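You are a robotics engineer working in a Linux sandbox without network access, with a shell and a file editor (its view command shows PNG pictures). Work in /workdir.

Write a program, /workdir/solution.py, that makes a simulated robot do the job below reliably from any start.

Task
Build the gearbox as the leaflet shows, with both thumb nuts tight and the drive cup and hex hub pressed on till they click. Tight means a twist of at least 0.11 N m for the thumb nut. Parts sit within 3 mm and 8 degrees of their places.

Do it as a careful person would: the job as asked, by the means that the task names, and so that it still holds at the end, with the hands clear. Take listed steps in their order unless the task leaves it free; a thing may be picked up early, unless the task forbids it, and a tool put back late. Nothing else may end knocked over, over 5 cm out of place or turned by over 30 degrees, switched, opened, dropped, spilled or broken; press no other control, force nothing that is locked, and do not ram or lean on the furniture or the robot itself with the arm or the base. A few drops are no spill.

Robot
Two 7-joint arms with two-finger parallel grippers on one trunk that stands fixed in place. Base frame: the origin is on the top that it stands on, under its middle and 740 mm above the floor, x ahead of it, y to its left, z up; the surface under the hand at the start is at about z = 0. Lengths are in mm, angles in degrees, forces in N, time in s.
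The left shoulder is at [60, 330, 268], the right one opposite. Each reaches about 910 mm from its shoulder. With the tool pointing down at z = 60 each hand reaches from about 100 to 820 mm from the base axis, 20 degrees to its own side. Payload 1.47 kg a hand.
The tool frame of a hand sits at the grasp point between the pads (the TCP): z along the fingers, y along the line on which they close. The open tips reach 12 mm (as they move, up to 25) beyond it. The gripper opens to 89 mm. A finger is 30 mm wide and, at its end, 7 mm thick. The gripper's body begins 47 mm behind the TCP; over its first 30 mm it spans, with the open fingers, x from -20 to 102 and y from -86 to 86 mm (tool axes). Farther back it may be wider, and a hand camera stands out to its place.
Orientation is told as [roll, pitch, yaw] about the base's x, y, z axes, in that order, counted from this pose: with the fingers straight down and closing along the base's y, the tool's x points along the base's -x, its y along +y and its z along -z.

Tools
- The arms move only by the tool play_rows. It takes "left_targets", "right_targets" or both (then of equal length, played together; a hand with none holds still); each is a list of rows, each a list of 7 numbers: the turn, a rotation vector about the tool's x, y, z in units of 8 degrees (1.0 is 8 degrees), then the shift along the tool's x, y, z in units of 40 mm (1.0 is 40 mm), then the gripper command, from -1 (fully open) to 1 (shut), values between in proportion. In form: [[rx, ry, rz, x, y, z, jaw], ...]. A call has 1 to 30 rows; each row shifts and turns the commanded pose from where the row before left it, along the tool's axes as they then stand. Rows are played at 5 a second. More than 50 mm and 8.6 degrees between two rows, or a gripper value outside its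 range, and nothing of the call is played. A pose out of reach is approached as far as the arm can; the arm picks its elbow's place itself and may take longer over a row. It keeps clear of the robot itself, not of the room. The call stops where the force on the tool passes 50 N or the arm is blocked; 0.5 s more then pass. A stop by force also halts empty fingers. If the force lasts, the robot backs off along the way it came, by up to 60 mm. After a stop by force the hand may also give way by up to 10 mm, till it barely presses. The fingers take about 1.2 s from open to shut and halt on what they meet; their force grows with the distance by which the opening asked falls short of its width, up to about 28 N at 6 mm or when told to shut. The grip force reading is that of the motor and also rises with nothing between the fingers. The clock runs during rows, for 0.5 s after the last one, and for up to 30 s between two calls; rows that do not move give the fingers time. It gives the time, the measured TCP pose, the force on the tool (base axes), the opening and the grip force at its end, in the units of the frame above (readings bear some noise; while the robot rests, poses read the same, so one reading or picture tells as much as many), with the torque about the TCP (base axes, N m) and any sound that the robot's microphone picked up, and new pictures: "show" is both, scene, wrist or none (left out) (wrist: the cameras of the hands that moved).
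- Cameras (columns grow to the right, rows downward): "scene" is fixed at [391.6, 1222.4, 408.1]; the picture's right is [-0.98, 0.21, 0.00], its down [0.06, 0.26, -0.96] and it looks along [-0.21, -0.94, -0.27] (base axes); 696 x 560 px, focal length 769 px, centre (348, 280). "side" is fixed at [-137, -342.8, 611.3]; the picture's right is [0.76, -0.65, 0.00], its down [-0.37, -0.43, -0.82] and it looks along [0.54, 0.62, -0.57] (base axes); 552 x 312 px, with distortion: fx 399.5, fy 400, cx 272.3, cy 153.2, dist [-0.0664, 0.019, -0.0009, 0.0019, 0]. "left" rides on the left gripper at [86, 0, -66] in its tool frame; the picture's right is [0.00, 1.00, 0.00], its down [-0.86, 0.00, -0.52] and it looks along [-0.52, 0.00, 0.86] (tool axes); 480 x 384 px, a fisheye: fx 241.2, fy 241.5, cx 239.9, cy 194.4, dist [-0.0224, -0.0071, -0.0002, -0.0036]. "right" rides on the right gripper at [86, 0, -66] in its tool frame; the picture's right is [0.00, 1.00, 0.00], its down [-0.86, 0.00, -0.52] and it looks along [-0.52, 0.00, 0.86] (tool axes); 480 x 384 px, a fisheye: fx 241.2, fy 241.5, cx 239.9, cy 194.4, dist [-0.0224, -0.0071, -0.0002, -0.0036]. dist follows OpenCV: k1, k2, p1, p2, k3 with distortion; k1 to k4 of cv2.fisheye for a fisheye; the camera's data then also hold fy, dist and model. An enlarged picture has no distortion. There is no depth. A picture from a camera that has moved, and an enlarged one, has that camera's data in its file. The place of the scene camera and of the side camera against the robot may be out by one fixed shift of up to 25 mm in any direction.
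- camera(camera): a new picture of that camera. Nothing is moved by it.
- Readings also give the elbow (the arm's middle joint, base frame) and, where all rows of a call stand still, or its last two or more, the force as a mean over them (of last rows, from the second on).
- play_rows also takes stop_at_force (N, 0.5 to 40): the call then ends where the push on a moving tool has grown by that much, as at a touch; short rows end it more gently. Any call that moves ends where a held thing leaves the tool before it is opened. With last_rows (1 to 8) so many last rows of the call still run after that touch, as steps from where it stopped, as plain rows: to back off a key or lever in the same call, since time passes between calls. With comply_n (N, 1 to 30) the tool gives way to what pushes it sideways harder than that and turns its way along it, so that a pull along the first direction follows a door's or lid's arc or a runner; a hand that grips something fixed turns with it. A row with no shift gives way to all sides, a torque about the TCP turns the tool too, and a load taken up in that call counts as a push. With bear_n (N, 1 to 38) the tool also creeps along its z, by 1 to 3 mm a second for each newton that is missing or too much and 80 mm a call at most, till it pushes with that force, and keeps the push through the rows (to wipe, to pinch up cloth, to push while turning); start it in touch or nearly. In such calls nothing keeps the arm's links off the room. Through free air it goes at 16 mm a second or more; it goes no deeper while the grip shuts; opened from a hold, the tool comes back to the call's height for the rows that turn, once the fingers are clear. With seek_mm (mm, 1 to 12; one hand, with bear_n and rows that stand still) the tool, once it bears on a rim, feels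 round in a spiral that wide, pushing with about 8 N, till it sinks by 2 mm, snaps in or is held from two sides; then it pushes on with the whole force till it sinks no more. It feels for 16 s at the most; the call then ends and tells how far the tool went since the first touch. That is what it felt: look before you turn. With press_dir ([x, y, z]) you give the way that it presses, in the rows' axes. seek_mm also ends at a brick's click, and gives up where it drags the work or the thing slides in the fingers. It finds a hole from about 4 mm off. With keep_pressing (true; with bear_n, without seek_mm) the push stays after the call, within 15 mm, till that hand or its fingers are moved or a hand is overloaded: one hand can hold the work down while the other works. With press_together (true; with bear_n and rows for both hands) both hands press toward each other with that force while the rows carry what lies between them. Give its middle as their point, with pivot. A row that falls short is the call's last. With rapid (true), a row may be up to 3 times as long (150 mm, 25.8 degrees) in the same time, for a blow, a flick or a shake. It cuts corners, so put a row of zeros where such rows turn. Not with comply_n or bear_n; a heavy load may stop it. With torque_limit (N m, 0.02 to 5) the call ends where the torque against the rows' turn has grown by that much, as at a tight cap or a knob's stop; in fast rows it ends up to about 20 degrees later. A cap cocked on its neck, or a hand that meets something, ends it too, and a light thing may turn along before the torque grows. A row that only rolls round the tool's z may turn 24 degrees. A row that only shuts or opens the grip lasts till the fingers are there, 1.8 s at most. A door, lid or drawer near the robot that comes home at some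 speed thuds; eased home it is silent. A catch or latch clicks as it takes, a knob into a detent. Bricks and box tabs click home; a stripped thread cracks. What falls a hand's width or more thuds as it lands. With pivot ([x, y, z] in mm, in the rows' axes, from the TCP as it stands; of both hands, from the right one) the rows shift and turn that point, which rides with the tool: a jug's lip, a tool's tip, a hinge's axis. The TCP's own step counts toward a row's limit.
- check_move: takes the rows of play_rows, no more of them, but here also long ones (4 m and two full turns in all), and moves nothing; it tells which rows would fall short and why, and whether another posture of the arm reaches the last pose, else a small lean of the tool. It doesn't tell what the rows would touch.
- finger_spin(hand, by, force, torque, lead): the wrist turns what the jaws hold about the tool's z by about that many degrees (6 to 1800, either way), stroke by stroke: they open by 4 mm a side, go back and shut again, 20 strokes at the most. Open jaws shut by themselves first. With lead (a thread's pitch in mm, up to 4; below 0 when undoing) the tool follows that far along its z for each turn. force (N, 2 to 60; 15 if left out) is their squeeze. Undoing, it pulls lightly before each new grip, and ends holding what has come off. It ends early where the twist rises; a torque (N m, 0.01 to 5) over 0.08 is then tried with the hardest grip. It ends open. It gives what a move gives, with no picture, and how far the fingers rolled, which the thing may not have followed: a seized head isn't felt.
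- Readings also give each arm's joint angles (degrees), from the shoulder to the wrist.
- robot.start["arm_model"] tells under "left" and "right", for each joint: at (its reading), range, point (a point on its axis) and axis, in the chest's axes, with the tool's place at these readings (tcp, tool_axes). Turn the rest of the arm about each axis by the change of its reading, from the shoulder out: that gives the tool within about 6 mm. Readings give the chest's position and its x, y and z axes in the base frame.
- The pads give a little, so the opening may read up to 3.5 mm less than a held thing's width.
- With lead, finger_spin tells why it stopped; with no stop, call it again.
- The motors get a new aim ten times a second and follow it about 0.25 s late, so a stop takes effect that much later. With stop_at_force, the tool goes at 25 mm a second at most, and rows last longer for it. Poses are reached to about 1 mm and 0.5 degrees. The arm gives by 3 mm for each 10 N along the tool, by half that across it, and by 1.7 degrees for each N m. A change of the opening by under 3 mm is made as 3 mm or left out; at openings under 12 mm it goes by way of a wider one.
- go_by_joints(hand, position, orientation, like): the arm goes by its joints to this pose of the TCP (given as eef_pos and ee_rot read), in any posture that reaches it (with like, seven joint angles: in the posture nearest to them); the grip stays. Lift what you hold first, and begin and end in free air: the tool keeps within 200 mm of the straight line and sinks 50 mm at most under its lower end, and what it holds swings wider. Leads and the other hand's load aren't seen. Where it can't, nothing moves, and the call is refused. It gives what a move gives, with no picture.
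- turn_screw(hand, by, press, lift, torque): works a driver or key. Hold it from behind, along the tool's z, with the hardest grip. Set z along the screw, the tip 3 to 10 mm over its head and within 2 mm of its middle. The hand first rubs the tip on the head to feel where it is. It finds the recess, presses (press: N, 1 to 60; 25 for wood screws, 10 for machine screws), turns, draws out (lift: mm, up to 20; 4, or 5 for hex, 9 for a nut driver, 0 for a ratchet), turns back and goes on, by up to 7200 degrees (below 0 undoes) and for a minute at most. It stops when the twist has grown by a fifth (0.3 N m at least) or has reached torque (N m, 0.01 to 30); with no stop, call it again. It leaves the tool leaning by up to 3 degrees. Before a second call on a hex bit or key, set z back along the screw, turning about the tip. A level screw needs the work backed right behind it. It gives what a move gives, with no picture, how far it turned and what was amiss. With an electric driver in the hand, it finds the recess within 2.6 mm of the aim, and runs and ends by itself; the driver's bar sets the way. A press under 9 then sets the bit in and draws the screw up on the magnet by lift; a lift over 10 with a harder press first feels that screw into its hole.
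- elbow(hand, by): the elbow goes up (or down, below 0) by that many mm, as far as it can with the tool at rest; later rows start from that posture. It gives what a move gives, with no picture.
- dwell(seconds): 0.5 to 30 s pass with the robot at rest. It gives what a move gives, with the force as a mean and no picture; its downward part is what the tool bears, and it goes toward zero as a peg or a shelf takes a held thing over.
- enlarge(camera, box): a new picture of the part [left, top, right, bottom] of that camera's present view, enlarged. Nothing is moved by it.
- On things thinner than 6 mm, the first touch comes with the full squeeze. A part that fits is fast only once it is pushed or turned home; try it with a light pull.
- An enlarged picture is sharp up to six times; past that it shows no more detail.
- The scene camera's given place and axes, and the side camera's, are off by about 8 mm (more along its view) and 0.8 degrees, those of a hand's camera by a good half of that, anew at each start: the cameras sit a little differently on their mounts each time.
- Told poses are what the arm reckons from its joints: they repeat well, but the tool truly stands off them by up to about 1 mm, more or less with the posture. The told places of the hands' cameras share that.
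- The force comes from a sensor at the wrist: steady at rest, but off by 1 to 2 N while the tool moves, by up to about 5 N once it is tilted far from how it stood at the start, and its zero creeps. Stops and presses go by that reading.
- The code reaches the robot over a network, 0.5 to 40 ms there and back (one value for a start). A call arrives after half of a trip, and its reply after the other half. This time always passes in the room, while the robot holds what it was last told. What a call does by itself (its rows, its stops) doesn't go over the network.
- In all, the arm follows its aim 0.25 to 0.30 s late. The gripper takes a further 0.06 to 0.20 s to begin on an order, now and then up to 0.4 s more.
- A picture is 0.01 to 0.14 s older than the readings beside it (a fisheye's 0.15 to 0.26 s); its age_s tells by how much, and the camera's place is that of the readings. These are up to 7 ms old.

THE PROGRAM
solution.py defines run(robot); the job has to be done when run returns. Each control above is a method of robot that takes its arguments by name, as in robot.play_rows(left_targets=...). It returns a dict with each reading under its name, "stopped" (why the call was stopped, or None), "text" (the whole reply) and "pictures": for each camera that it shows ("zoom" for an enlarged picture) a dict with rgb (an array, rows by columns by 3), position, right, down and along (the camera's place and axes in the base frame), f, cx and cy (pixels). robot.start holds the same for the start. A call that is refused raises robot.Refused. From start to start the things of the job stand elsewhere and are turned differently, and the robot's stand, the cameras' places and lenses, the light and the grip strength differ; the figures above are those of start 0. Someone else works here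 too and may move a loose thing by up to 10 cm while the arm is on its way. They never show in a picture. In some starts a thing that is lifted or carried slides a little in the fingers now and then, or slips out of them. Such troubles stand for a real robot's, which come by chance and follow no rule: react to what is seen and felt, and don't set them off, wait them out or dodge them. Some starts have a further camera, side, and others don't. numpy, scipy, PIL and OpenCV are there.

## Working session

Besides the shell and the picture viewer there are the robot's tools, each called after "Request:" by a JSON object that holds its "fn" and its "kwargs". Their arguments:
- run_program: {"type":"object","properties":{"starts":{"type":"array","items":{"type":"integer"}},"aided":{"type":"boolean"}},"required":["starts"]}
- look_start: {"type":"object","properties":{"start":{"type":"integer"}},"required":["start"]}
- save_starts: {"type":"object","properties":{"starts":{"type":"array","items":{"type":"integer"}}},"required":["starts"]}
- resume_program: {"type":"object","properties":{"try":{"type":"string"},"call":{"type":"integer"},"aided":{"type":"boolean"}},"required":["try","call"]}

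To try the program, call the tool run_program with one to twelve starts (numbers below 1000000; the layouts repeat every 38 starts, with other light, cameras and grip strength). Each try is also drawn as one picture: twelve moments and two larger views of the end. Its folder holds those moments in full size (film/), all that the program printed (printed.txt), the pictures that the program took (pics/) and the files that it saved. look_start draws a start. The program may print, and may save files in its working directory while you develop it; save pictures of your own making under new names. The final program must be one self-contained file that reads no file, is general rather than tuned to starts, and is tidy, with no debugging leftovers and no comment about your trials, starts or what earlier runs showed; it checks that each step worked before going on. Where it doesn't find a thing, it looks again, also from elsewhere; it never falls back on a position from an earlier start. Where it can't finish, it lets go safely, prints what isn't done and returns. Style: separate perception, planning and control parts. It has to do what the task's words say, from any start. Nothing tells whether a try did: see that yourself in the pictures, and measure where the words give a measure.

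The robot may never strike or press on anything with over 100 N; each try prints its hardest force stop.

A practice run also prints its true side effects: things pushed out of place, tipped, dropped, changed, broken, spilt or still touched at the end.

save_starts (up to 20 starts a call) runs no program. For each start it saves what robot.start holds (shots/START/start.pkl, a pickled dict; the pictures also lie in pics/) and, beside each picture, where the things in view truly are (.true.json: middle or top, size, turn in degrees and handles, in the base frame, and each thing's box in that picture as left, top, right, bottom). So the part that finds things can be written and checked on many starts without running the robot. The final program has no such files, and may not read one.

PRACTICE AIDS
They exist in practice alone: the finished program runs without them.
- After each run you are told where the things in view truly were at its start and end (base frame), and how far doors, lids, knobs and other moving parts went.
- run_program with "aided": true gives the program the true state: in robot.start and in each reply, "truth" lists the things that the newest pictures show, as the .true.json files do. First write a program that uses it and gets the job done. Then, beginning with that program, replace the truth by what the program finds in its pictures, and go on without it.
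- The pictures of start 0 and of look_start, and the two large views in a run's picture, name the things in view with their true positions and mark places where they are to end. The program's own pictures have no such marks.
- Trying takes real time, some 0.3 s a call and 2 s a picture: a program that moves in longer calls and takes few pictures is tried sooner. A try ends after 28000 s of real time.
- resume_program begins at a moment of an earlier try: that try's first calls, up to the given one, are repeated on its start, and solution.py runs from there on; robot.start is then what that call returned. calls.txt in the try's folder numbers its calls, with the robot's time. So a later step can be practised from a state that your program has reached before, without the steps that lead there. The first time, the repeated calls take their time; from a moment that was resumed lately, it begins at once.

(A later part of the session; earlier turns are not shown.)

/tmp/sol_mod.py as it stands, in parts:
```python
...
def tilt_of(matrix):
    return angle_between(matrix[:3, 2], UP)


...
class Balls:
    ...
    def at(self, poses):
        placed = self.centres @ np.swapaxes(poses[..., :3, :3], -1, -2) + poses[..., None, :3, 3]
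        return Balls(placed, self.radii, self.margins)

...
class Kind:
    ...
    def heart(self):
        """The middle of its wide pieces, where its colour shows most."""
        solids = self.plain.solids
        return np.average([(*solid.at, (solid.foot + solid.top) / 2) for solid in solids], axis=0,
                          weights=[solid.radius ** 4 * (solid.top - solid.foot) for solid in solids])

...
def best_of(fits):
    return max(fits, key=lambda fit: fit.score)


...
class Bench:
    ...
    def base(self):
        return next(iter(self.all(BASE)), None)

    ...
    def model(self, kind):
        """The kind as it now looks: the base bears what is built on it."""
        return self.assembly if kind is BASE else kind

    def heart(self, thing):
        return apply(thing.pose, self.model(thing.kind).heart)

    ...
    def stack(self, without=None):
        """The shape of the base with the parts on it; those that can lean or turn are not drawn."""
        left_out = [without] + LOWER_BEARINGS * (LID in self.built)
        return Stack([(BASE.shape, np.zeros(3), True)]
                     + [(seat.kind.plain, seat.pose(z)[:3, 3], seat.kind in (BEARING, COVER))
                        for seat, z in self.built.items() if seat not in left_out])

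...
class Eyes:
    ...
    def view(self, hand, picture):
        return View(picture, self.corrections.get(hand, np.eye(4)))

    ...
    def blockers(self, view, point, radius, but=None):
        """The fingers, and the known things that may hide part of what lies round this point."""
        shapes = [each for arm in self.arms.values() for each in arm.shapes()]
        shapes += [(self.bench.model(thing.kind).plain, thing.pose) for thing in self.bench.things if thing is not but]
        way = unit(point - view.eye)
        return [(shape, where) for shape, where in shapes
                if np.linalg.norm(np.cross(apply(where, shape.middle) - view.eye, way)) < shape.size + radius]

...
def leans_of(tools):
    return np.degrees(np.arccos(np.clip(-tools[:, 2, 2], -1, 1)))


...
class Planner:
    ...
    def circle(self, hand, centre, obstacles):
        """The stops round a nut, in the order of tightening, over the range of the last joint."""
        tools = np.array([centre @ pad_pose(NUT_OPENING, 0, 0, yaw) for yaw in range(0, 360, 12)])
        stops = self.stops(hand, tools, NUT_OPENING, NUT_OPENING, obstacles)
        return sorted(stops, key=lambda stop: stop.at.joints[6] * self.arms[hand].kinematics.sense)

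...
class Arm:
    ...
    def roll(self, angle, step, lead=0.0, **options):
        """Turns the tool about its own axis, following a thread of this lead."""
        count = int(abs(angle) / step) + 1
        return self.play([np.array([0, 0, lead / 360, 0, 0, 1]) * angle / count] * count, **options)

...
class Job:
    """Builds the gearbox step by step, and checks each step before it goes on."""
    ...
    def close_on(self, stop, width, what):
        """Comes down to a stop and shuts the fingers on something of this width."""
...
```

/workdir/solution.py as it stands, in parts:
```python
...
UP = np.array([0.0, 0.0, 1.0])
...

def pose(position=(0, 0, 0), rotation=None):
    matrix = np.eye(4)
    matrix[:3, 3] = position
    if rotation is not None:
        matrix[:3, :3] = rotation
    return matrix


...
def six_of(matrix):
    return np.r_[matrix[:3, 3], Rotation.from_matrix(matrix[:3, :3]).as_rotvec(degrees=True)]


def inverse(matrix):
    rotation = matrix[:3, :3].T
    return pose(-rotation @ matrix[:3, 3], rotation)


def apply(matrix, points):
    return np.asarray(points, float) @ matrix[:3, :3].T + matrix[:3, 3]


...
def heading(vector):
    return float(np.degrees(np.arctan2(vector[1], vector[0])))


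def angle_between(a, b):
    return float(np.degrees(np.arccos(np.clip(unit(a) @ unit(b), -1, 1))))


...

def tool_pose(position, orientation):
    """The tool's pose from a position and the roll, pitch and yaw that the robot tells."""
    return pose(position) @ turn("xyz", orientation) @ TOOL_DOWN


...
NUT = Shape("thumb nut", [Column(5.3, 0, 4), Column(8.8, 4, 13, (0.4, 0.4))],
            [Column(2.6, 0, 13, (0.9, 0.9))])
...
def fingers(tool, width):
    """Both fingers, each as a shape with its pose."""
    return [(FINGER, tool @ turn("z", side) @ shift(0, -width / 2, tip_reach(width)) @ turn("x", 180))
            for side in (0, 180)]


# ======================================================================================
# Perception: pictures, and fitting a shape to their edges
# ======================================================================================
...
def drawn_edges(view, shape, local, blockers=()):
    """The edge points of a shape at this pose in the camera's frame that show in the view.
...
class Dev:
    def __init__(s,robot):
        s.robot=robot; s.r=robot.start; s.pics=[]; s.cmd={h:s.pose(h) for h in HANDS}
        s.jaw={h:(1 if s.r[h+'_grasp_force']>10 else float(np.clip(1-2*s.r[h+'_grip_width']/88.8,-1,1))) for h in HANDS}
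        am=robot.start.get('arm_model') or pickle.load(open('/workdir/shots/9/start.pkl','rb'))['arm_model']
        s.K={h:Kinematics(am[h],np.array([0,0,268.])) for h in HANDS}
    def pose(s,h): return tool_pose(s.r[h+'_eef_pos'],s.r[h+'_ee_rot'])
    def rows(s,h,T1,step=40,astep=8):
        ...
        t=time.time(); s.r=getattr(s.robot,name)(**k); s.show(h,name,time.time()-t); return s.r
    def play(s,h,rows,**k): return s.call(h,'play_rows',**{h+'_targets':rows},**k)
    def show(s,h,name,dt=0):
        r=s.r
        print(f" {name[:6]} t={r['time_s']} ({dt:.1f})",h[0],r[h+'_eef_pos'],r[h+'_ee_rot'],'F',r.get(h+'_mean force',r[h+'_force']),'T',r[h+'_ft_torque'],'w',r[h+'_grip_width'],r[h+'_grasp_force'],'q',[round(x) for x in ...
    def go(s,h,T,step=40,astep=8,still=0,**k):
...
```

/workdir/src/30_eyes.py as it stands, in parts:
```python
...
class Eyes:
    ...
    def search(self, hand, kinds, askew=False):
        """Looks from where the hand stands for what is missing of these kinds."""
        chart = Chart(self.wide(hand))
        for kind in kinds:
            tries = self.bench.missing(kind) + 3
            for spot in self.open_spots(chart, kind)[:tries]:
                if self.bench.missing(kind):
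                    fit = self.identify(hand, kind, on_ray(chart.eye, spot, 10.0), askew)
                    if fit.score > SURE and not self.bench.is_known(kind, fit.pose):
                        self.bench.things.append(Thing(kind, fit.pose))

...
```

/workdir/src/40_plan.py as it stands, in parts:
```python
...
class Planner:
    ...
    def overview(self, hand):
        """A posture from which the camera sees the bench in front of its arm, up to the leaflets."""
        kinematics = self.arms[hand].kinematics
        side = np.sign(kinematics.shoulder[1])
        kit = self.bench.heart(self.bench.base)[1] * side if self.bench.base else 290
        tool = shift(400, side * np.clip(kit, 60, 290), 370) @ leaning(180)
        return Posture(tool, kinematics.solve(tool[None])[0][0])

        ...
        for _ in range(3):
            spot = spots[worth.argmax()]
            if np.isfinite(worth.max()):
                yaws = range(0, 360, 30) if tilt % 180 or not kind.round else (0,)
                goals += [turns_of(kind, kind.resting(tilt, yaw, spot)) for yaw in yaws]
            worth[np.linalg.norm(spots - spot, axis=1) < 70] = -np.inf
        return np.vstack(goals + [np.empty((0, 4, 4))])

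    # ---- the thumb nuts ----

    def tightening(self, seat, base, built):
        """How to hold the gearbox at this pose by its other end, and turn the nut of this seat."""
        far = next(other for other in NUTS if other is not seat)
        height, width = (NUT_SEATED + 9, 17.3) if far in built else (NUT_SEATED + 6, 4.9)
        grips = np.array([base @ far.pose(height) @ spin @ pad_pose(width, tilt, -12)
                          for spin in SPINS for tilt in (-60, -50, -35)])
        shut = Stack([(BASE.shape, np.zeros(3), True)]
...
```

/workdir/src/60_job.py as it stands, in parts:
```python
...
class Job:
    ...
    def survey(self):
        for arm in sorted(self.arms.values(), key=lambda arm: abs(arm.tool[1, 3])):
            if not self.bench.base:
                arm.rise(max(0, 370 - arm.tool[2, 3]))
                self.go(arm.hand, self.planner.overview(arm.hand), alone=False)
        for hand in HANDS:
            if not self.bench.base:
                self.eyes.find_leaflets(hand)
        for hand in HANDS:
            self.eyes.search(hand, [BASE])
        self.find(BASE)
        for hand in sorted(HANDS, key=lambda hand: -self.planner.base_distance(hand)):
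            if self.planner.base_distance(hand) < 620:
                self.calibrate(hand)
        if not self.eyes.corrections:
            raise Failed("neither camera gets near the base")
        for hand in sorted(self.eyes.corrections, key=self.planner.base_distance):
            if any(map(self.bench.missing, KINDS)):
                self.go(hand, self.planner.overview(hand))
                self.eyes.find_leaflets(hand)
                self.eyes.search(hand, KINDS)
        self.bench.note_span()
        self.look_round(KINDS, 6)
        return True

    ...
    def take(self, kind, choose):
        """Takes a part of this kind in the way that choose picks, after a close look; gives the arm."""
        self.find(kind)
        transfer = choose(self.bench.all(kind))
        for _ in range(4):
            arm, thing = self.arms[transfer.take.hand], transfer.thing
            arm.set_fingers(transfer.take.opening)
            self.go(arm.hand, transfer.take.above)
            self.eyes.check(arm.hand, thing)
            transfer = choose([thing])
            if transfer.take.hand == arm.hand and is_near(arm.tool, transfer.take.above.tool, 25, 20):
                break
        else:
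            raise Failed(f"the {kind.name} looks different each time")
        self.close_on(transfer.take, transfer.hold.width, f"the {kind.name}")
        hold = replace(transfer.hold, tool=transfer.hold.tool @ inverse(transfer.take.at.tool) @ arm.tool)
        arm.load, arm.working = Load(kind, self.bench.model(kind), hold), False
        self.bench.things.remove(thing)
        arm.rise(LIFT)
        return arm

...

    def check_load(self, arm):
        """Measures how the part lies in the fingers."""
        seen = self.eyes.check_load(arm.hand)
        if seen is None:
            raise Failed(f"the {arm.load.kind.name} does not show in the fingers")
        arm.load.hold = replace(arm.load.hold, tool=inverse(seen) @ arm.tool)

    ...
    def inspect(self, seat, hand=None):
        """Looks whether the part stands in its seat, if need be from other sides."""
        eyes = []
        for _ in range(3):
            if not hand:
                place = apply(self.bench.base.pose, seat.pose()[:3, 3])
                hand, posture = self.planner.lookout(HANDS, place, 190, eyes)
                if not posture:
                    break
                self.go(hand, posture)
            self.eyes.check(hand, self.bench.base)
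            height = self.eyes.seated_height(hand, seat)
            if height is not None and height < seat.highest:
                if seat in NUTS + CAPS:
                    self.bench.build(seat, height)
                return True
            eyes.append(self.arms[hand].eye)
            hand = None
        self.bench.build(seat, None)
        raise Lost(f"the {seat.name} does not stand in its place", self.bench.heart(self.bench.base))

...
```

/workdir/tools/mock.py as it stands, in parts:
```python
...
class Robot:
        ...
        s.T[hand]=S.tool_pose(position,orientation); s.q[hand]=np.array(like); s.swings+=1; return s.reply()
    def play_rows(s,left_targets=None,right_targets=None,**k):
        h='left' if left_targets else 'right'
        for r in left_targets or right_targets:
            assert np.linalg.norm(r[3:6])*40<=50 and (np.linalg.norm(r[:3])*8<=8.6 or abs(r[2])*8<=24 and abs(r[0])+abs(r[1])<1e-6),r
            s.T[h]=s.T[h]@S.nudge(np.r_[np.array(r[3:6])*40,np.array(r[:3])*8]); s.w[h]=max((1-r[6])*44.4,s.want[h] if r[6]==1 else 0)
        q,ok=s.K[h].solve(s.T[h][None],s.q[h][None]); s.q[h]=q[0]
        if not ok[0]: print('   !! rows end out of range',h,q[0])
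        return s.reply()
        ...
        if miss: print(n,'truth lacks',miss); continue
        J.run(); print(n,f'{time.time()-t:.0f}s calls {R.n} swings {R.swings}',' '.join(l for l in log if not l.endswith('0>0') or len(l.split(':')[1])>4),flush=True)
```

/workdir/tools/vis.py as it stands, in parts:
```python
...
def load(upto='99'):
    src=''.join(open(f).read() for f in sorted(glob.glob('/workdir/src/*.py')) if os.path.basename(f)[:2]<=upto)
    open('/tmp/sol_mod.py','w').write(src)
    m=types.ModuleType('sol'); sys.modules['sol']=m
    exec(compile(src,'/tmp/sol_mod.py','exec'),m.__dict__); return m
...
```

```bash
cd /workdir && mkdir -p old/ctx5 && cp src/*.py old/ctx5/ && cat > tools/dev_tail.py <<'EOF'


# ---------------- development harness (not part of the final program) ----------------
import os, pickle, time, traceback
np.set_printoptions(suppress=True, precision=1, linewidth=200)
DEV = {"n": 0, "t0": time.time(), "k": 0}
def log(*a):
    DEV["f"].write(f"[{DEV['n']:4d} {time.time()-DEV['t0']:5.0f}s] " + " ".join(map(str, a)) + "\n"); DEV["f"].flush()
def ps(P):
    return f"{P[:3,3]} tilt {tilt_of(P):.1f} zhead {heading(P[:3,2]):.0f} xhead {heading(P[:3,0]):.1f}"
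class Spy:
    def __init__(s, robot): s.r = robot; s.Refused = robot.Refused; s.start = robot.start; s.truth = None
    def __getattr__(s, name):
        f = getattr(s.r, name)
        def g(**k):
            DEV["n"] += 1
            t = time.time()
            try: r = f(**k)
            except s.Refused as e:
                log("REFUSED", name, {a: b for a, b in k.items() if "targets" not in a}, e); raise
            if r.get("truth"): DEV["truth"] = r["truth"]
            if name in ("camera", "enlarge"):
                p = next(iter(r["pictures"].values())); DEV["pic"] = p
                return r
            h = k.get("hand") or ("left" if "left_targets" in k else "right" if "right_targets" in k else DEV.get("h", "left")); DEV["h"] = h
            rows = k.get(h + "_targets", [])
            opt = {a: (round(b, 2) if isinstance(b, float) else b) for a, b in k.items() if "targets" not in a and a not in ("hand", "like", "position", "orientation", "seconds")}
            extra = re.findall(r"heard:[^\n]*|[^\n]*(?:short|reach)[^\n]*", r["text"])
            if name != "dwell" or DEV.get("turning"):
                log("   ", name[:5], h[0], len(rows) or "", opt or "", np.array(r[h + "_eef_pos"]), np.array(r[h + "_ee_rot"]), "w", r[h + "_grip_width"], "F", np.array(r[h + "_force"]), "Tz", r[h + "_ft_torque"][2], f"{time.time()-t:.0f}s", r["stopped"] or "", extra or "")
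            return r
        return g
def save(tag, view, items, blockers=()):
    os.makedirs("ov", exist_ok=True)
    DEV["k"] += 1
    im = np.clip(view.rgb * 1.2, 0, 255).astype(np.uint8)
    for shape, P in items:
        try:
            _, px, _ = drawn_edges(view, shape, inverse(view.pose) @ P, blockers, 2)
            for p in px: cv2.circle(im, tuple(int(round(x * 16)) for x in p), 10, (255, 0, 255), -1, cv2.LINE_AA, 4)
        except Exception as e: pass
    name = f"ov/{DEV['n']:04d}_{tag.replace(' ', '_')}"
    cv2.imwrite(name + ".jpg", im[..., ::-1], [1, 88])
def keep(tag, **more):
    os.makedirs("pk", exist_ok=True)
    p = dict(DEV["pic"]); p["rgb"] = cv2.imencode(".png", np.asarray(p["rgb"], np.uint8))[1]
    J = DEV["job"]; B = J.bench
    pickle.dump(dict(pic=p, corr=J.eyes.corrections, things=[(t.kind.name, t.pose) for t in B.things], built={s.name: z for s, z in B.built.items()}, leaflets=B.leaflets, span=B.span,
                     arms={h: dict(tool=a.tool, joints=a.joints, width=a.width, load=a.load and (a.load.kind.name, a.load.hold.tool, a.load.hold.width)) for h, a in J.arms.items()}, truth=DEV.get("truth"), **more),
                open(f"pk/{DEV['n']:04d}_{tag.replace(' ', '_')}.pkl", "wb"))
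def wrap_(cls, name, after=None, before=None):
    f = getattr(cls, name)
    def g(self, *a, **k):
        if before: before(self, *a, **k)
        t = time.process_time()
        r = f(self, *a, **k)
        DEV["cpu"] = time.process_time() - t
        if after: after(self, r, *a, **k)
        return r
    setattr(cls, name, g)
def a_close(s, v, hand, point, radius): DEV["view"] = v
def a_wide(s, v, hand): save("wide_" + hand, v, []); keep("wide", hand=hand)
def a_identify(s, fit, hand, kind, point, askew):
    log("identify", kind.name, hand[0], point, f"{fit.score:.2f}", ps(fit.pose), f"cpu {DEV['cpu']:.1f}")
    save(f"id_{kind.name}_{fit.score:.2f}", DEV["view"], [(s.bench.model(kind).shape, fit.pose)]); keep("id", hand=hand, kind=kind.name, point=point)
def b_measure(s, hand, thing): DEV["was"] = thing.pose.copy()
def a_measure(s, r, hand, thing):
    v, fit = r
    log("measure", thing.kind.name, hand[0], f"{fit.score:.2f}", ps(fit.pose), "moved", fit.pose[:3, 3] - DEV["was"][:3, 3], f"cpu {DEV['cpu']:.1f}")
    save(f"me_{thing.kind.name}_{fit.score:.2f}", v, [(s.bench.model(thing.kind).shape, fit.pose)], s.blockers(v, s.bench.heart(thing), 60, thing)); keep("me", hand=hand, kind=thing.kind.name, was=DEV["was"])
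def a_load(s, P, hand):
    arm = s.arms[hand]; G = arm.tool @ inverse(arm.load.hold.tool); m = arm.load.model
    log("load", arm.load.kind.name, f"{DEV['fit'].score:.2f}", None if P is None else (ps(P), "off in tool", apply(inverse(arm.tool), apply(P, m.shape.middle)) - apply(inverse(arm.tool), apply(G, m.shape.middle)), round(angle_between(P[:3, 2], G[:3, 2]), 1)), f"cpu {DEV['cpu']:.1f}")
    save(f"lo_{arm.load.kind.name}_{DEV['fit'].score:.2f}", DEV["view"], [(m.shape, DEV["fit"].pose)], fingers(arm.tool, arm.load.hold.width)); keep("lo", hand=hand)
def a_seated(s, z, hand, seat):
    fit = best_of(DEV["fits"]); f = inverse(s.bench.base.pose) @ fit.pose
    log("seated", seat.name, z and round(z, 2), f"{fit.score:.2f}", f[:3, 3] - (seat.x, 0, 0), f"tilt {tilt_of(f):.1f}", f"cpu {DEV['cpu']:.1f}")
    save(f"se_{seat.kind.name}_{fit.score:.2f}", DEV["view"], [(seat.kind.shape, fit.pose)], [(s.bench.stack(without=seat), s.bench.base.pose)]); keep("se", hand=hand, seat=seat.name)
_recognise = recognise
def recognise(*a, **k):
    DEV["fit"] = _recognise(*a, **k); DEV.setdefault("fits", []).append(DEV["fit"]); return DEV["fit"]
_cc = camera_correction
def camera_correction(s):
    r = _cc(s); log("calibration", np.round(six_of(r[0]), 2).tolist(), ps(r[1]), f"miss {r[2]:.1f}"); return r
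wrap_(Eyes, "close", a_close); wrap_(Eyes, "wide", a_wide); wrap_(Eyes, "identify", a_identify); wrap_(Eyes, "measure", a_measure, b_measure)
wrap_(Eyes, "check_load", a_load); wrap_(Eyes, "seated_height", a_seated, lambda s, *a: DEV.__setitem__("fits", []))
wrap_(Eyes, "find_leaflets", lambda s, r, h: log("leaflets", [l[:2, 3] for l in s.bench.leaflets]))
wrap_(Job, "attempt", lambda s, r, name, step: log("DONE" if r else "GIVEN UP", name), lambda s, name, step: log("STEP", name))
wrap_(Job, "close_on", None, lambda s, stop, w, what: log("close_on", what, stop.hand, stop.at.tool[:3, 3], f"lean {leans_of(stop.at.tool[None])[0]:.0f} cost {stop.cost:.1f}"))
wrap_(Job, "lower", lambda s, r, arm, seat, stop: log("lower", seat.name, r, f"foot {(arm.tool @ inverse(arm.load.hold.tool))[2,3]:.1f}"))
def print(*a):
    log("PRINT", *a); DEV.setdefault("printed", []).append(" ".join(map(str, a)))
_run_down = Job.run_down
def run_down(s, stop, arc):
    if SKIP_NUTS:
        s.close_on(stop, NUT.sections[0].width, "the thumb nut"); s.arms[stop.hand].roll(20, 20); return
    DEV["turning"] = 1; _run_down(s, stop, arc); DEV["turning"] = 0
Job.run_down = run_down
def run(robot):
    import builtins
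    DEV["f"] = open("log.txt", "w")
    try:
        J = DEV["job"] = Job.__new__(Job); J.__init__(Spy(robot))
        if SKIP_NUTS:
            t = Job.tighten
            J.steps = [(n, (lambda s=s: s() or True) if n.startswith("tighten") else s) for n, s in J.steps if SKIP_NUTS == 1 or not n.startswith("tighten")]
        if UNTIL: J.steps = J.steps[:UNTIL]
        J.run()
    except Exception:
        log(traceback.format_exc()); builtins.print(traceback.format_exc()[-300:])
    P = DEV.get("printed", [])
    builtins.print(f"{time.time()-DEV['t0']:.0f}s {DEV['n']} calls; {len(P)-1} troubles;", *(p[:110] for p in P[-2:]))
EOF
cat > tools/b.sh <<'EOF'
#!/bin/bash
# b.sh final | b.sh SKIP_NUTS UNTIL
cd /workdir
if [ "$1" = final ]; then cat src/*.py > solution.py
else cat src/*.py > solution.py; echo "SKIP_NUTS, UNTIL = $1, ${2:-0}" >> solution.py; cat tools/dev_tail.py >> solution.py; fi
python -c "import solution"; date
EOF
chmod +x tools/b.sh; tools/b.sh 2 0
```

```text
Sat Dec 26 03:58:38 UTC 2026
```

```bash
cd /workdir && tools/b.sh 2 6
```

```text
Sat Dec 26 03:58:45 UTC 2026
```

Request:
{"fn": "run_program", "kwargs": {"starts": [6,8], "aided": true}}

```text
start 6: the program ran to its end; ended at 373 s after 278 calls; force stops 0; side effects: none; picture: runs/020_start6/film.png
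truly, at the start (base frame, mm): gearbox base middle [320.0, -197.0, 27.0], turned -88.0 degrees; skate bearing middle [318.0, 75.0, 17.0], turned -91.0 degrees; skate bearing middle [317.0, 33.0, 17.0], turned -91.0 degrees; skate bearing middle [316.0, -9.0, 17.0], turned -91.0 degrees; skate bearing middle [360.0, 74.0, 17.0], turned -91.0 degrees; skate bearing middle [359.0, 32.0, 17.0], turned -91.0 degrees; skate bearing middle [358.0, -10.0, 17.0], turned -91.0 degrees; input gear middle [454.0, -303.0, 28.0], turned 177.0 degrees; cluster gear middle [401.0, -308.0, 21.0], turned -101.0 degrees; output gear middle [440.0, -231.0, 28.0], turned 94.0 degrees; gearbox cover middle [446.0, 87.0, 16.0], turned -93.0 degrees; thumb nut middle [366.0, -432.0, 7.0], turned -24.0 degrees; thumb nut middle [416.0, -147.0, 7.0], turned -158.0 degrees; drive cup middle [249.0, -233.0, 8.0], turned 107.0 degrees; hex hub middle [132.0, -192.0, 8.0], turned 173.0 degrees; gear rack middle [245.0, -355.0, 6.0], turned -90.0 degrees
truly, at the end (base frame, mm): gearbox base middle [319.0, -197.0, 27.0], turned -88.0 degrees; skate bearing middle [315.0, 70.0, 14.0], turned -90.0 degrees; skate bearing middle [300.0, -40.0, 4.0], turned -107.0 degrees; skate bearing middle [318.0, -163.0, 9.0], turned -15.0 degrees; skate bearing middle [361.0, 81.0, 17.0], turned -91.0 degrees; skate bearing middle [360.0, 39.0, 17.0], turned -91.0 degrees; skate bearing middle [316.0, -201.0, 14.0], turned -164.0 degrees; input gear middle [454.0, -303.0, 28.0], turned 177.0 degrees; cluster gear middle [401.0, -308.0, 21.0], turned -101.0 degrees; output gear middle [440.0, -231.0, 28.0], turned 94.0 degrees; gearbox cover middle [446.0, 87.0, 16.0], turned -93.0 degrees; thumb nut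 middle [366.0, -432.0, 7.0], turned -24.0 degrees; thumb nut middle [416.0, -147.0, 7.0], turned -158.0 degrees; drive cup middle [249.0, -233.0, 8.0], turned 107.0 degrees; hex hub middle [132.0, -192.0, 8.0], turned 173.0 degrees; shock body middle [300.0, 470.0, 75.0], turned -90.0 degrees
532s 278 calls; 6 troubles; fit the middle bearing in the base: the fingers met something on the way to the bearing Not done: fit the middle bearing in the base; fit the OUT bearing in the base; fit the input gear

start 8: the program ran to its end; ended at 469 s after 327 calls; force stops 0; side effects: none; picture: runs/020_start8/film.png
truly, at the start (base frame, mm): gearbox base middle [411.0, -67.0, 27.0], turned -17.0 degrees; skate bearing middle [167.0, 177.0, 17.0], turned -100.0 degrees; skate bearing middle [159.0, 135.0, 17.0], turned -100.0 degrees; skate bearing middle [152.0, 94.0, 17.0], turned -100.0 degrees; skate bearing middle [208.0, 169.0, 17.0], turned -100.0 degrees; skate bearing middle [201.0, 128.0, 17.0], turned -100.0 degrees; skate bearing middle [193.0, 87.0, 17.0], turned -100.0 degrees; input gear middle [226.0, -140.0, 28.0], turned -180.0 degrees; cluster gear middle [339.0, -331.0, 21.0], turned 93.0 degrees; output gear middle [150.0, -242.0, 28.0], turned 87.0 degrees; gearbox cover middle [316.0, 232.0, 16.0], turned 115.0 degrees; thumb nut middle [472.0, 45.0, 7.0], turned -73.0 degrees; thumb nut middle [468.0, -282.0, 7.0], turned -168.0 degrees; drive cup middle [277.0, -100.0, 8.0], turned -14.0 degrees; hex hub middle [412.0, -177.0, 8.0], turned 136.0 degrees; leaflet middle [612.0, -103.0, 133.0], turned -89.0 degrees
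truly, at the end (base frame, mm): gearbox base middle [411.0, -67.0, 27.0], turned -17.0 degrees; skate bearing middle [167.0, 177.0, 17.0], turned -100.0 degrees; skate bearing middle [159.0, 135.0, 17.0], turned -100.0 degrees; skate bearing middle [152.0, 94.0, 17.0], turned -100.0 degrees; skate bearing middle [208.0, 169.0, 17.0], turned -100.0 degrees; skate bearing middle [201.0, 128.0, 17.0], turned -100.0 degrees; skate bearing middle [193.0, 87.0, 17.0], turned -100.0 degrees; input gear middle [226.0, -140.0, 28.0], turned -180.0 degrees; cluster gear middle [339.0, -331.0, 21.0], turned 93.0 degrees; output gear middle [150.0, -242.0, 28.0], turned 87.0 degrees; gearbox cover middle [316.0, 232.0, 16.0], turned 115.0 degrees; thumb nut middle [472.0, 45.0, 7.0], turned -73.0 degrees; thumb nut middle [468.0, -282.0, 7.0], turned -168.0 degrees; drive cup middle [277.0, -100.0, 8.0], turned -14.0 degrees; hex hub middle [412.0, -177.0, 8.0], turned 136.0 degrees; shock body middle [300.0, 570.0, 75.0], turned -90.0 degrees
579s 327 calls; 12 troubles; find the kit: the views of the base do not agree Not done: find the kit; bring the base within both hands' reach; fit the IN bearing in the base; fit the middl
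```

```bash
cd /workdir; cut -c1-220 runs/020_start6/log.txt | head -150
```

```text
[   2     2s] STEP find the kit
[   3     4s]     play_ l 5  [388.8  38.  370.3] [0.  0.5 0. ] w 88.9 F [ 0.1 -0.1 -0.2] Tz 0.0 2s  
[   4     8s]     go_by l   [399.3 290.1 369.8] [  0.2  -0.1 180. ] w 88.9 F [ 0.  -0.1 -0.1] Tz 0.01 5s  
[   6    12s]     play_ r 9  [ 439.5 -442.1  370.6] [ 0.  -0.1  0. ] w 88.9 F [-0.2 -0.2  0. ] Tz 0.01 2s  
[   7    16s]     go_by r   [ 399.7 -290.1  370.3] [  0.    0.2 180. ] w 88.9 F [ 0.2  0.  -0.3] Tz 0.01 4s  
[   9    19s] leaflets [array([522.9, 538.5]), array([ 529.1, -154.5])]
[  10    20s] leaflets [array([522.9, 538.5]), array([ 530.5, -144.8])]
[  12    23s] identify base l [ 321.9 -218.6   10. ] 0.65 [ 320.5 -191.5    1.3] tilt 0.7 zhead -46 xhead -88.0 cpu 0.8
[  14    27s]     go_by r   [ 312.5 -542.2  350.2] [  0.1   0.1 139.8] w 88.9 F [ 0.1 -0.2  0. ] Tz 0.01 2s  
[  16    32s]     go_by l   [ 371.  -174.   171.3] [   0.     0.2 -160.2] w 88.9 F [0.1 0.1 0. ] Tz 0.01 4s  
[  18    34s] measure base l 0.61 [ 321.5 -190.9    2.1] tilt 0.8 zhead -49 xhead -87.5 moved [1.  0.6 0.9] cpu 0.1
[  19    39s]     go_by l   [ 318.5 -200.6   98.2] [ 0.   0.  80.1] w 88.9 F [-0.1  0.1  0.3] Tz 0.01 4s  
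[  21    41s] measure base l 0.59 [ 318.3 -196.4    2.6] tilt 0.3 zhead 135 xhead -87.8 moved [-2.2 -4.9  1.3] cpu 0.1
[  22    45s]     go_by l   [ 297.5 -172.   133.4] [ -0.2  -0.1 -40.1] w 88.9 F [ 0.1 -0.1 -0.1] Tz 0.0 3s  
[  24    47s] measure base l 0.63 [ 315.8 -190.4    1. ] tilt 0.6 zhead 21 xhead -88.0 moved [-4.7  1.1 -0.3] cpu 0.1
[  24    47s] calibration [-1.28, 1.78, 4.03, -0.07, 0.39, 0.13] [ 318.5 -192.8    0. ] tilt 0.1 zhead -5 xhead -87.7 miss 4.5
[  25    49s]     go_by l   [519.3 311.8 267.4] [ -0.2  -0.7 100.2] w 88.9 F [ 0.1 -0.3 -0.1] Tz 0.0 3s  
[  26    51s]     go_by l   [225.  614.7 350.4] [  -0.1   -0.1 -119.8] w 88.9 F [-0.2  0.   0.1] Tz 0.0 2s  
[  28    54s]     go_by r   [ 368.2 -211.3  170. ] [  0.2   0.1 160.1] w 88.9 F [0.2 0.  0. ] Tz 0.0 2s  
[  30    56s] measure base r 0.67 [ 321.5 -190.4   -3.1] tilt 0.2 zhead 125 xhead -87.4 moved [ 3.   2.4 -3.1] cpu 0.1
[  31    58s]     go_by r   [ 317.2 -182.9   97.3] [ -0.1  -0.2 -80.1] w 88.9 F [ 0.3 -0.3  0.2] Tz 0.0 2s  
[  33    60s] measure base r 0.66 [ 316.2 -193.1   -2.1] tilt 1.1 zhead -118 xhead -87.8 moved [-2.3 -0.3 -2.1] cpu 0.1
[  34    64s]     go_by r   [ 303.2 -218.3  131.6] [-0.1  0.  59.9] w 88.9 F [-0.2  0.1 -0.3] Tz 0.0 4s  
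[  36    66s] measure base r 0.65 [ 322.9 -196.2   -3. ] tilt 0.6 zhead 86 xhead -87.8 moved [ 4.4 -3.4 -3. ] cpu 0.1
[  36    67s] calibration [4.17, 0.95, -1.92, -0.27, -0.13, -0.12] [ 319.8 -193.4   -0. ] tilt 0.1 zhead -150 xhead -87.6 miss 2.4
[  37    69s]     go_by r   [ 399.9 -193.5  370.1] [   0.1   -0.1 -180. ] w 88.9 F [-0.2 -0.5 -0.2] Tz 0.0 2s  
[  39    71s] leaflets [array([522.9, 538.5]), array([ 529.3, -148.8])]
[  41    74s] identify cover r [441.1  99.3  10. ] 0.74 [445.3  92.9   0.4] tilt 0.6 zhead -100 xhead -93.1 cpu 1.3
[  42    76s] identify bearing rack r [ 245.6 -352.2   10. ] 0.52 [ 230.8 -333.     0. ] tilt 0.6 zhead 155 xhead 90.4 cpu 0.2
[  43    77s] identify gear rack r [ 245.6 -352.2   10. ] 0.79 [ 246.3 -353.1    0.1] tilt 0.9 zhead 5 xhead 90.4 cpu 0.2
[  44    79s] identify output gear r [ 439.1 -231.    10. ] 0.67 [ 440.3 -229.7   -0.1] tilt 0.3 zhead -82 xhead 4.2 cpu 0.6
[  45    81s] identify cluster gear r [ 400.  -307.2   10. ] 0.68 [ 401.6 -306.3   -0.1] tilt 0.3 zhead -96 xhead -0.2 cpu 1.2
[  46    83s] identify input gear r [ 456.7 -299.4   10. ] 0.75 [ 454.3 -301.    -0. ] tilt 0.4 zhead -85 xhead 19.2 cpu 0.3
[  47    85s] identify drive cup r [ 251.5 -234.9   10. ] 0.71 [ 250.4 -244.2    3.6] tilt 87.6 zhead 105 xhead -163.6 cpu 0.7
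[  48    86s] identify thumb nut r [ 366.8 -430.3   10. ] 0.72 [ 367.5 -429.6   -0. ] tilt 0.2 zhead -105 xhead 0.0 cpu 0.3
[  49    88s] identify thumb nut r [ 415.7 -145.    10. ] 0.87 [ 415.6 -146.    -0.1] tilt 0.1 zhead 147 xhead 0.0 cpu 0.3
[  50    89s] identify hex hub r [ 138.1 -191.9   10. ] 0.67 [ 132.1 -203.8    7.9] tilt 88.1 zhead 84 xhead 11.9 cpu 0.4
[  51    91s] identify bearing r [310.1  -4.3  10. ] 0.74 [310.7  -2.4   2.1] tilt 3.4 zhead -55 xhead 0.0 cpu 0.5
[  52    93s] identify bearing r [355.1  -4.3  10. ] 0.75 [353.8  -3.1   2.1] tilt 3.9 zhead -59 xhead -0.0 cpu 0.5
[  53    94s] identify bearing r [312.1  83.7  10. ] 0.74 [311.7  84.4   1.6] tilt 3.1 zhead -64 xhead -0.1 cpu 0.5
[  54    96s] identify bearing r [312.1  40.7  10. ] 0.74 [311.   40.9   1.7] tilt 3.5 zhead -58 xhead -0.0 cpu 0.5
[  55    98s] identify bearing r [355.1  40.7  10. ] 0.75 [354.4  40.5   1.8] tilt 3.7 zhead -62 xhead -0.0 cpu 0.6
[  56   101s] identify bearing r [355.1  83.7  10. ] 0.75 [354.9  83.9   1.6] tilt 3.5 zhead -66 xhead -0.0 cpu 0.6
[  56   101s] DONE find the kit
[  56   101s] STEP bring the base within both hands' reach
[  56   101s] DONE bring the base within both hands' reach
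[  56   101s] STEP fit the IN bearing in the base
[  57   103s]     play_ r 1  [ 399.7 -193.4  369.9] [  0.1  -0.1 180. ] w 33.6 F [ 0.  -0.6 -0.3] Tz 0.0 1s  
[  58   105s]     go_by r   [311.   -4.1 104.1] [ -2.5  -2.  179.9] w 33.6 F [-0.4 -0.1  0.4] Tz 0.01 2s  
[  60   106s] measure bearing r 0.44 [308.1  -9.1   0.1] tilt 0.3 zhead 20 xhead -55.4 moved [-2.6 -6.7 -2. ] cpu 0.0
[  61   107s] measure bearing r 0.60 [309.   -9.6   1.8] tilt 6.8 zhead 3 xhead 19.7 moved [ 0.9 -0.4  1.7] cpu 0.0
[  61   107s] close_on the bearing right [312.3  -9.4  29.6] lean 7 cost 0.7
[  62   112s]     play_ r 18 {'stop_at_force': 5} [313.3  -9.5  32.5] [  0.4  -6.6 179.8] w 33.6 F [-0.1 -0.4  0.6] Tz 0.0 4s stopped in row 18 (right hand): the force on the tool changed by as much as was asked; the com
[  62   112s] PRINT fit the IN bearing in the base: the fingers met something on the way to the bearing
[  63   114s]     play_ r 1  [313.2  -9.6  32.4] [  0.4  -6.6 179.8] w 40.9 F [-0.1 -0.5  0.3] Tz 0.0 2s  
[  64   115s]     play_ r 6  [312.9 -10.1 107.6] [  0.4  -6.6 179.8] w 40.9 F [-0.4 -0.6  0.5] Tz -0.01 1s  
[  65   116s]     play_ r 1  [312.9 -10.  107.6] [  0.4  -6.6 179.8] w 33.9 F [-0.6 -0.7  0.6] Tz -0.01 1s  
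[  66   117s]     go_by r   [312.2  -9.  104.2] [  -3.1   -5.9 -149.9] w 33.9 F [-0.3 -0.3  0.4] Tz 0.0 1s  
[  68   119s] measure bearing r 0.83 [314.9  -8.2  10.1] tilt 1.6 zhead 4 xhead 19.5 moved [5.9 1.4 8.2] cpu 0.1
[  69   120s] measure bearing r 0.61 [309.6 -10.2   1.9] tilt 6.3 zhead 20 xhead 4.3 moved [-5.3 -2.  -8.2] cpu 0.0
[  69   120s] close_on the bearing right [312.5  -9.2  29.7] lean 6 cost 0.7
[  70   124s]     play_ r 17 {'stop_at_force': 5} [312.7  -8.8  32.6] [  -1.1   -6.1 -150.1] w 33.9 F [ 0.4 -0.7  1. ] Tz -0.01 4s stopped in row 17 (right hand): the force on the tool changed by as much as was asked; th
[  70   124s] PRINT fit the IN bearing in the base: the fingers met something on the way to the bearing
[  71   126s]     play_ r 1  [312.6  -8.9  32.5] [  -1.1   -6.1 -150.1] w 40.9 F [-0.1 -0.6  0.4] Tz 0.0 2s  
[  72   127s]     play_ r 6  [312.6  -9.4 107.2] [  -1.1   -6.1 -150.1] w 40.9 F [-0.3 -0.4  0.3] Tz 0.0 1s  
[  73   129s]     play_ l 1  [224.8 615.9 349.9] [   0.     0.  -120.1] w 33.9 F [-0.2 -0.1 -0.1] Tz 0.0 2s  
[  74   131s]     go_by r   [ 450.  -356.3  233.8] [ -1.9  -2.9 165.4] w 40.9 F [-0.4 -0.3  0.4] Tz 0.0 3s  
[  75   133s]     go_by r   [ 224.5 -615.9  349.8] [ -0.2  -0.1 120.1] w 40.9 F [-0.3 -0.5  0.1] Tz 0.01 2s  
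[  77   135s]     go_by l   [459.4 346.3 232.1] [  2.9   2.3 126. ] w 33.9 F [ 0.2 -0.1  0.4] Tz 0.01 2s  
[  78   137s]     go_by l   [311.6  -9.6 104.4] [-0.4  6.1 14.7] w 33.9 F [ 1.4  0.3 -0.7] Tz 0.0 2s  
[  80   139s] measure bearing l 0.43 [320.1  -5.2   4.1] tilt 2.0 zhead 14 xhead 4.3 moved [10.5  5.   2.2] cpu 0.1
[  81   140s] measure bearing l 0.75 [318.1  -5.9  10.4] tilt 1.9 zhead -157 xhead 4.3 moved [-2.  -0.8  6.3] cpu 0.1
[  81   140s] close_on the bearing left [317.3  -6.3  38.3] lean 2 cost 0.3
[  82   143s]     play_ l 19 {'stop_at_force': 5} [316.5  -5.7  37.9] [ 0.2 -1.9 15. ] w 33.9 F [ 0.2 -0.1  0.3] Tz 0.0 3s  
[  83   145s]     play_ l 1  [316.8  -6.4  38.1] [ 0.2 -1.9 15. ] w 21.3 F [0.2 0.  0.6] Tz 0.01 2s  
[  84   147s]     play_ l 6  [316.7  -6.4 112.9] [ 0.2 -1.9 15. ] w 21.3 F [-0.2 -0.4  0.1] Tz -0.01 3s  
[  85   149s]     go_by l   [ 318.4 -162.9  112. ] [-0.3  0.  59.8] w 21.3 F [-0.3 -0.4  0.2] Tz 0.0 2s  
[  87   151s] load bearing 0.78 ('[ 317.9 -162.9   87.9] tilt 2.4 zhead 62 xhead 59.8', 'off in tool', array([ 0.5,  0.5, -3.2]), 2.4) cpu 0.0
[  88   152s] measure base l 0.59 [ 318.7 -192.    -0.1] tilt 0.5 zhead -122 xhead -87.3 moved [-1.1  1.4 -0. ] cpu 0.1
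[  89   155s]     go_by l   [240.  -20.3 105.2] [-0.2 -2.4 89.9] w 21.3 F [ 0.1 -0.6 -0.1] Tz 0.01 2s  
[  91   160s]     play_ l 15 {'stop_at_force': 4} [240.5 -20.8  36.9] [-0.3 -2.4 89.8] w 21.3 F [ 0.  -0.3  0.2] Tz 0.01 5s  
[  92   163s]     play_ l 5 {'stop_at_force': 3} [240.6 -20.6  27.5] [-0.3 -2.4 89.9] w 21.3 F [ 0.1 -0.4  0.2] Tz 0.01 3s  
[  93   164s]     play_ l 1  [240.6 -20.6  27.5] [-0.3 -2.4 89.9] w 28.3 F [ 0.1 -0.4  0.3] Tz 0.01 1s  
[  94   166s]     play_ l 6  [240.1 -21.1 102.2] [-0.2 -2.4 89.8] w 28.3 F [0.3 0.  0.1] Tz 0.01 2s  
[  95   167s]     play_ l 1  [240.1 -21.1 102.1] [-0.2 -2.4 89.8] w 33.6 F [0.2 0.  0. ] Tz 0.0 1s  
[  96   168s]     play_ l 1  [240.5 -19.7 105.6] [-0.1 -0.2 89.8] w 33.6 F [ 0.3 -0.2  0. ] Tz 0.0 1s  
[  98   170s] measure bearing l 0.78 [239.6 -19.8   0.1] tilt 0.1 zhead -54 xhead 158.8 moved [-0.5 -0.  -2.8] cpu 0.0
[  98   170s] close_on the bearing left [239.7 -19.8  28. ] lean 0 cost 0.6
[  99   173s]     play_ l 17 {'stop_at_force': 5} [239.6 -19.4  27.3] [-0.1 -0.3 89.8] w 33.6 F [ 0.1 -0.3  0.3] Tz 0.01 3s  
[ 100   175s]     play_ l 1  [239.7 -19.4  27.3] [-0.1 -0.3 89.8] w 21.3 F [ 0.2 -0.3  0.3] Tz 0.01 2s  
[ 101   177s]     play_ l 6  [239.2 -20.4 102.7] [-0.1 -0.2 89.8] w 21.3 F [ 0.2 -0.3  0. ] Tz 0.01 3s  
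[ 102   181s]     go_by l   [ 317.4 -161.   112.1] [-0.3 -0.6 59.8] w 21.3 F [ 0.   0.1 -0.3] Tz 0.01 3s  
[ 104   183s] load bearing 0.81 ('[ 316.9 -161.1   85.8] tilt 0.0 zhead 50 xhead 60.1', 'off in tool', array([ 0.4,  0. , -1. ]), 0.4) cpu 0.0
[ 105   185s] measure base l 0.59 [ 319.  -192.2    0.2] tilt 0.4 zhead -167 xhead -87.5 moved [ 0.2 -0.2  0.2] cpu 0.1
[ 106   187s]     go_by l   [240.2 -19.1 100.9] [ 0.1 -0.6 90. ] w 21.3 F [ 0.3 -0.4  0. ] Tz 0.02 2s  
[ 108   193s]     play_ l 15 {'stop_at_force': 4} [240.4 -19.8  34.3] [ 0.  -0.7 89.9] w 21.3 F [ 0.3 -0.5  0.2] Tz 0.0 5s  
[ 109   196s]     play_ l 5 {'stop_at_force': 3} [240.5 -19.7  27.2] [ 0.  -0.7 89.9] w 21.3 F [ 0.2 -0.4  0.5] Tz 0.01 2s stopped in row 5 (left hand): the force on the tool changed by as much as was asked; the commande
[ 110   196s]     play_ l 1  [240.5 -19.6  27.1] [ 0.  -0.7 89.9] w 29.7 F [ 0.1 -0.4  0.1] Tz 0.01 1s  
[ 111   198s]     play_ l 6  [239.9 -19.5 102.2] [ 0.  -0.6 89.9] w 29.7 F [ 0.1 -0.2 -0.3] Tz 0.01 2s  
[ 112   199s]     play_ l 1  [239.9 -19.6 102.1] [ 0.  -0.6 89.9] w 34.3 F [ 0.2 -0.2 -0.3] Tz 0.01 1s  
[ 113   200s]     play_ l 1  [240.3 -20.5 103.3] [-0.2 -0.2 89.9] w 34.3 F [ 0.  -0.4 -0.2] Tz 0.01 1s  
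[ 115   202s] measure bearing l 0.77 [239.5 -20.2   0.1] tilt 0.1 zhead -63 xhead -14.7 moved [-0.9  0.1 -0.9] cpu 0.0
[ 115   202s] close_on the bearing left [239.5 -20.2  28. ] lean 0 cost 0.6
[ 116   206s]     play_ l 17 {'stop_at_force': 5} [239.6 -20.3  27.7] [-0.2 -0.2 89.9] w 34.3 F [ 0.  -0.3  0. ] Tz 0.01 4s  
[ 117   209s]     play_ l 1  [239.6 -20.3  27.7] [-0.2 -0.2 89.9] w 21.3 F [ 0.  -0.4  0. ] Tz 0.01 3s  
[ 118   212s]     play_ l 6  [238.8 -20.7 103. ] [-0.1 -0.2 89.9] w 21.3 F [-0.1 -0.2 -0.3] Tz 0.0 3s  
[ 119   214s]     go_by l   [ 317.4 -160.9  112.4] [-0.5 -0.2 60. ] w 21.3 F [-0.2 -0.1 -0.3] Tz 0.0 3s  
[ 121   217s] load bearing 0.77 ('[ 316.8 -162.    86.6] tilt 1.0 zhead 74 xhead 60.1', 'off in tool', array([ 1.3, -0. , -1.8]), 1.1) cpu 0.0
[ 122   219s] measure base l 0.60 [ 319.  -192.2    0.1] tilt 0.4 zhead -137 xhead -87.4 moved [ 0.  -0.  -0.1] cpu 0.1
[ 123   222s]     go_by l   [240.1 -18.9 105.9] [-0.4 -1.1 89.9] w 21.3 F [-0.3 -0.4 -0.3] Tz 0.01 3s  
[ 125   229s]     play_ l 15 {'stop_at_force': 4} [239.9 -19.1  38.7] [-0.4 -1.2 89.9] w 21.3 F [-0.1 -0.3 -0.2] Tz 0.01 6s  
[ 126   232s]     play_ l 5 {'stop_at_force': 3} [240.  -19.1  28.5] [-0.4 -1.2 89.9] w 21.3 F [ 0.2 -0.3  0. ] Tz 0.0 2s  
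[ 127   233s]     play_ l 1  [240.  -19.   28.4] [-0.4 -1.2 89.9] w 29.7 F [ 0.3 -0.4  0.1] Tz 0.0 1s  
[ 128   235s]     play_ l 6  [241.2 -19.  103.6] [-0.4 -1.1 89.8] w 29.7 F [-0.2 -0.2 -0.5] Tz 0.0 2s  
[ 129   236s]     play_ l 1  [241.2 -19.  103.5] [-0.4 -1.1 89.8] w 34.3 F [-0.1 -0.3 -0.3] Tz 0.0 1s  
[ 130   237s]     play_ l 1  [240.5 -19.3 104.7] [ 0.  -0.2 89.8] w 34.3 F [ 0.  -0.3 -0.3] Tz 0.01 1s  
[ 132   239s] measure bearing l 0.77 [239.2 -18.4   0.1] tilt 0.1 zhead -39 xhead -170.7 moved [-0.8  1.5 -2.6] cpu 0.0
[ 132   239s] close_on the bearing left [239.3 -18.4  28. ] lean 0 cost 0.6
[ 133   243s]     play_ l 17 {'stop_at_force': 5} [240.  -17.7  27.8] [ 0.  -0.3 89.9] w 34.3 F [0. 0. 0.] Tz 0.0 4s  
[ 134   245s]     play_ l 1  [240.  -17.7  27.8] [ 0.  -0.2 89.9] w 21.3 F [ 0.1 -0.1  0.2] Tz 0.0 2s  
[ 135   247s]     play_ l 6  [239.4 -18.4 102.1] [ 0.  -0.2 89.8] w 21.3 F [ 0.3 -0.5 -0.2] Tz 0.01 3s  
[ 136   251s]     go_by l   [ 318.2 -161.4  112.4] [-0.5 -0.5 60.1] w 21.3 F [-0.1 -0.2 -0.6] Tz 0.0 3s  
[ 138   253s] load bearing 0.76 ('[ 317.2 -162.2   86.2] tilt 0.6 zhead 76 xhead 60.1', 'off in tool', array([ 1.3, -0.5, -1.8]), 1.0) cpu 0.0
[ 139   254s] measure base l 0.60 [ 319.  -192.1   -0. ] tilt 0.7 zhead -127 xhead -87.2 moved [-0.   0.1 -0.1] cpu 0.1
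[ 140   257s]     go_by l   [240.1 -17.8 106.1] [ 0.  -1.1 90. ] w 21.3 F [ 0.1 -0.6 -0.2] Tz 0.0 3s  
[ 142   262s]     play_ l 15 {'stop_at_force': 4} [240.8 -18.5  38.4] [ 0.  -1.2 89.9] w 21.3 F [ 0.2 -0.6 -0.3] Tz 0.01 4s  
[ 143   264s]     play_ l 6 {'stop_at_force': 3} [241.  -18.3  28.6] [ 0.  -1.2 89.9] w 21.3 F [ 0.  -0.4  0. ] Tz 0.02 2s  
[ 144   265s]     play_ l 1  [240.9 -18.2  28.4] [ 0.  -1.2 89.9] w 29.7 F [ 0.1 -0.4  0.1] Tz 0.01 1s  
[ 145   267s]     play_ l 6  [240.2 -18.5 103.7] [ 0.  -1.1 89.9] w 29.7 F [ 0.  -0.4 -0.1] Tz 0.0 1s  
[ 146   268s]     play_ l 1  [240.2 -18.5 103.6] [ 0.  -1.1 89.9] w 34.3 F [-0.1 -0.2 -0.1] Tz 0.0 1s  
[ 147   268s]     play_ l 1  [241.5 -19.5 104.9] [ 0.1  0.  89.9] w 34.3 F [ 0.1 -0.3 -0.1] Tz 0.0 1s  
[ 149   270s] measure bearing l 0.75 [239.7 -18.1   0.1] tilt 0.1 zhead -54 xhead -8.5 moved [-1.1  1.8 -2.6] cpu 0.1
[ 149   270s] close_on the bearing left [239.8 -18.1  28. ] lean 0 cost 0.6
[ 150   273s]     play_ l 17 {'stop_at_force': 5} [239.9 -17.9  27.5] [ 0.1  0.  89.9] w 34.3 F [ 0.4 -0.4 -0.1] Tz 0.01 3s  
[ 151   274s]     play_ l 1  [239.9 -17.8  27.5] [ 0.1  0.  89.9] w 21.3 F [ 0.4 -0.4 -0.2] Tz 0.01 1s  
[ 152   277s]     play_ l 6  [239.4 -18.3 102.5] [ 0.1  0.  89.9] w 21.3 F [ 0.3 -0.5 -0.6] Tz 0.0 2s  
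[ 153   279s]     go_by l   [ 317.1 -161.1  112.1] [-0.2 -0.5 89.9] w 21.3 F [ 0.  -0.1 -0.5] Tz -0.01 2s  
[ 155   281s] load bearing 0.81 ('[ 317.1 -161.7   85.8] tilt 0.3 zhead -153 xhead 90.0', 'off in tool', array([ 0.5, -0. , -0.9]), 0.5) cpu 0.0
[ 156   282s] measure base l 0.60 [ 318.8 -192.3    0.6] tilt 0.4 zhead -132 xhead -87.4 moved [-0.2 -0.2  0.7] cpu 0.1
[ 157   286s]     play_ l 16 {'stop_at_force': 4.0} [ 317.6 -161.1   39.9] [-0.3 -0.5 90. ] w 21.3 F [ 0.1 -0.5 -0.2] Tz 0.01 4s  
[ 158   288s]     play_ l 4 {'stop_at_force': 4.0} [ 317.9 -161.6   34.8] [-0.3 -0.5 90. ] w 21.3 F [ 0.1 -0.4  0.7] Tz 0.0 2s stopped in row 4 (left hand): the force on the tool changed by as much as was asked; the comm
[ 158   288s] lower IN bearing in the base True foot 8.3
[ 159   290s]     play_ l 1  [ 317.8 -160.8   34.3] [-0.3 -0.5 90. ] w 29.7 F [ 0.2 -0.2 -0.2] Tz 0.0 1s  
[ 160   292s]     play_ l 6  [ 317.7 -161.7  109.6] [-0.2 -0.5 89.9] w 29.7 F [ 0.1 -0.5 -0.4] Tz 0.01 2s  
[ 161   293s] measure base l 0.64 [ 318.4 -192.9    0.3] tilt 0.2 zhead 69 xhead -87.7 moved [-0.4 -0.5 -0.3] cpu 0.2
[ 162   294s] seated IN bearing in the base 4.87 0.82 [ 0.1 -0.2  4.9] tilt 0.2 cpu 0.1
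[ 162   294s] DONE fit the IN bearing in the base
[ 162   294s] STEP fit the middle bearing in the base
[ 163   295s]     play_ l 1  [ 317.7 -161.7  109.4] [-0.2 -0.5 89.9] w 34.3 F [ 0.  -0.5 -0.3] Tz 0.01 1s  
[ 164   297s]     go_by l   [353.7  -5.2 105.1] [  0.1  -3.9 120.1] w 34.3 F [ 0.2 -0.2 -0.4] Tz 0.01 2s  
```

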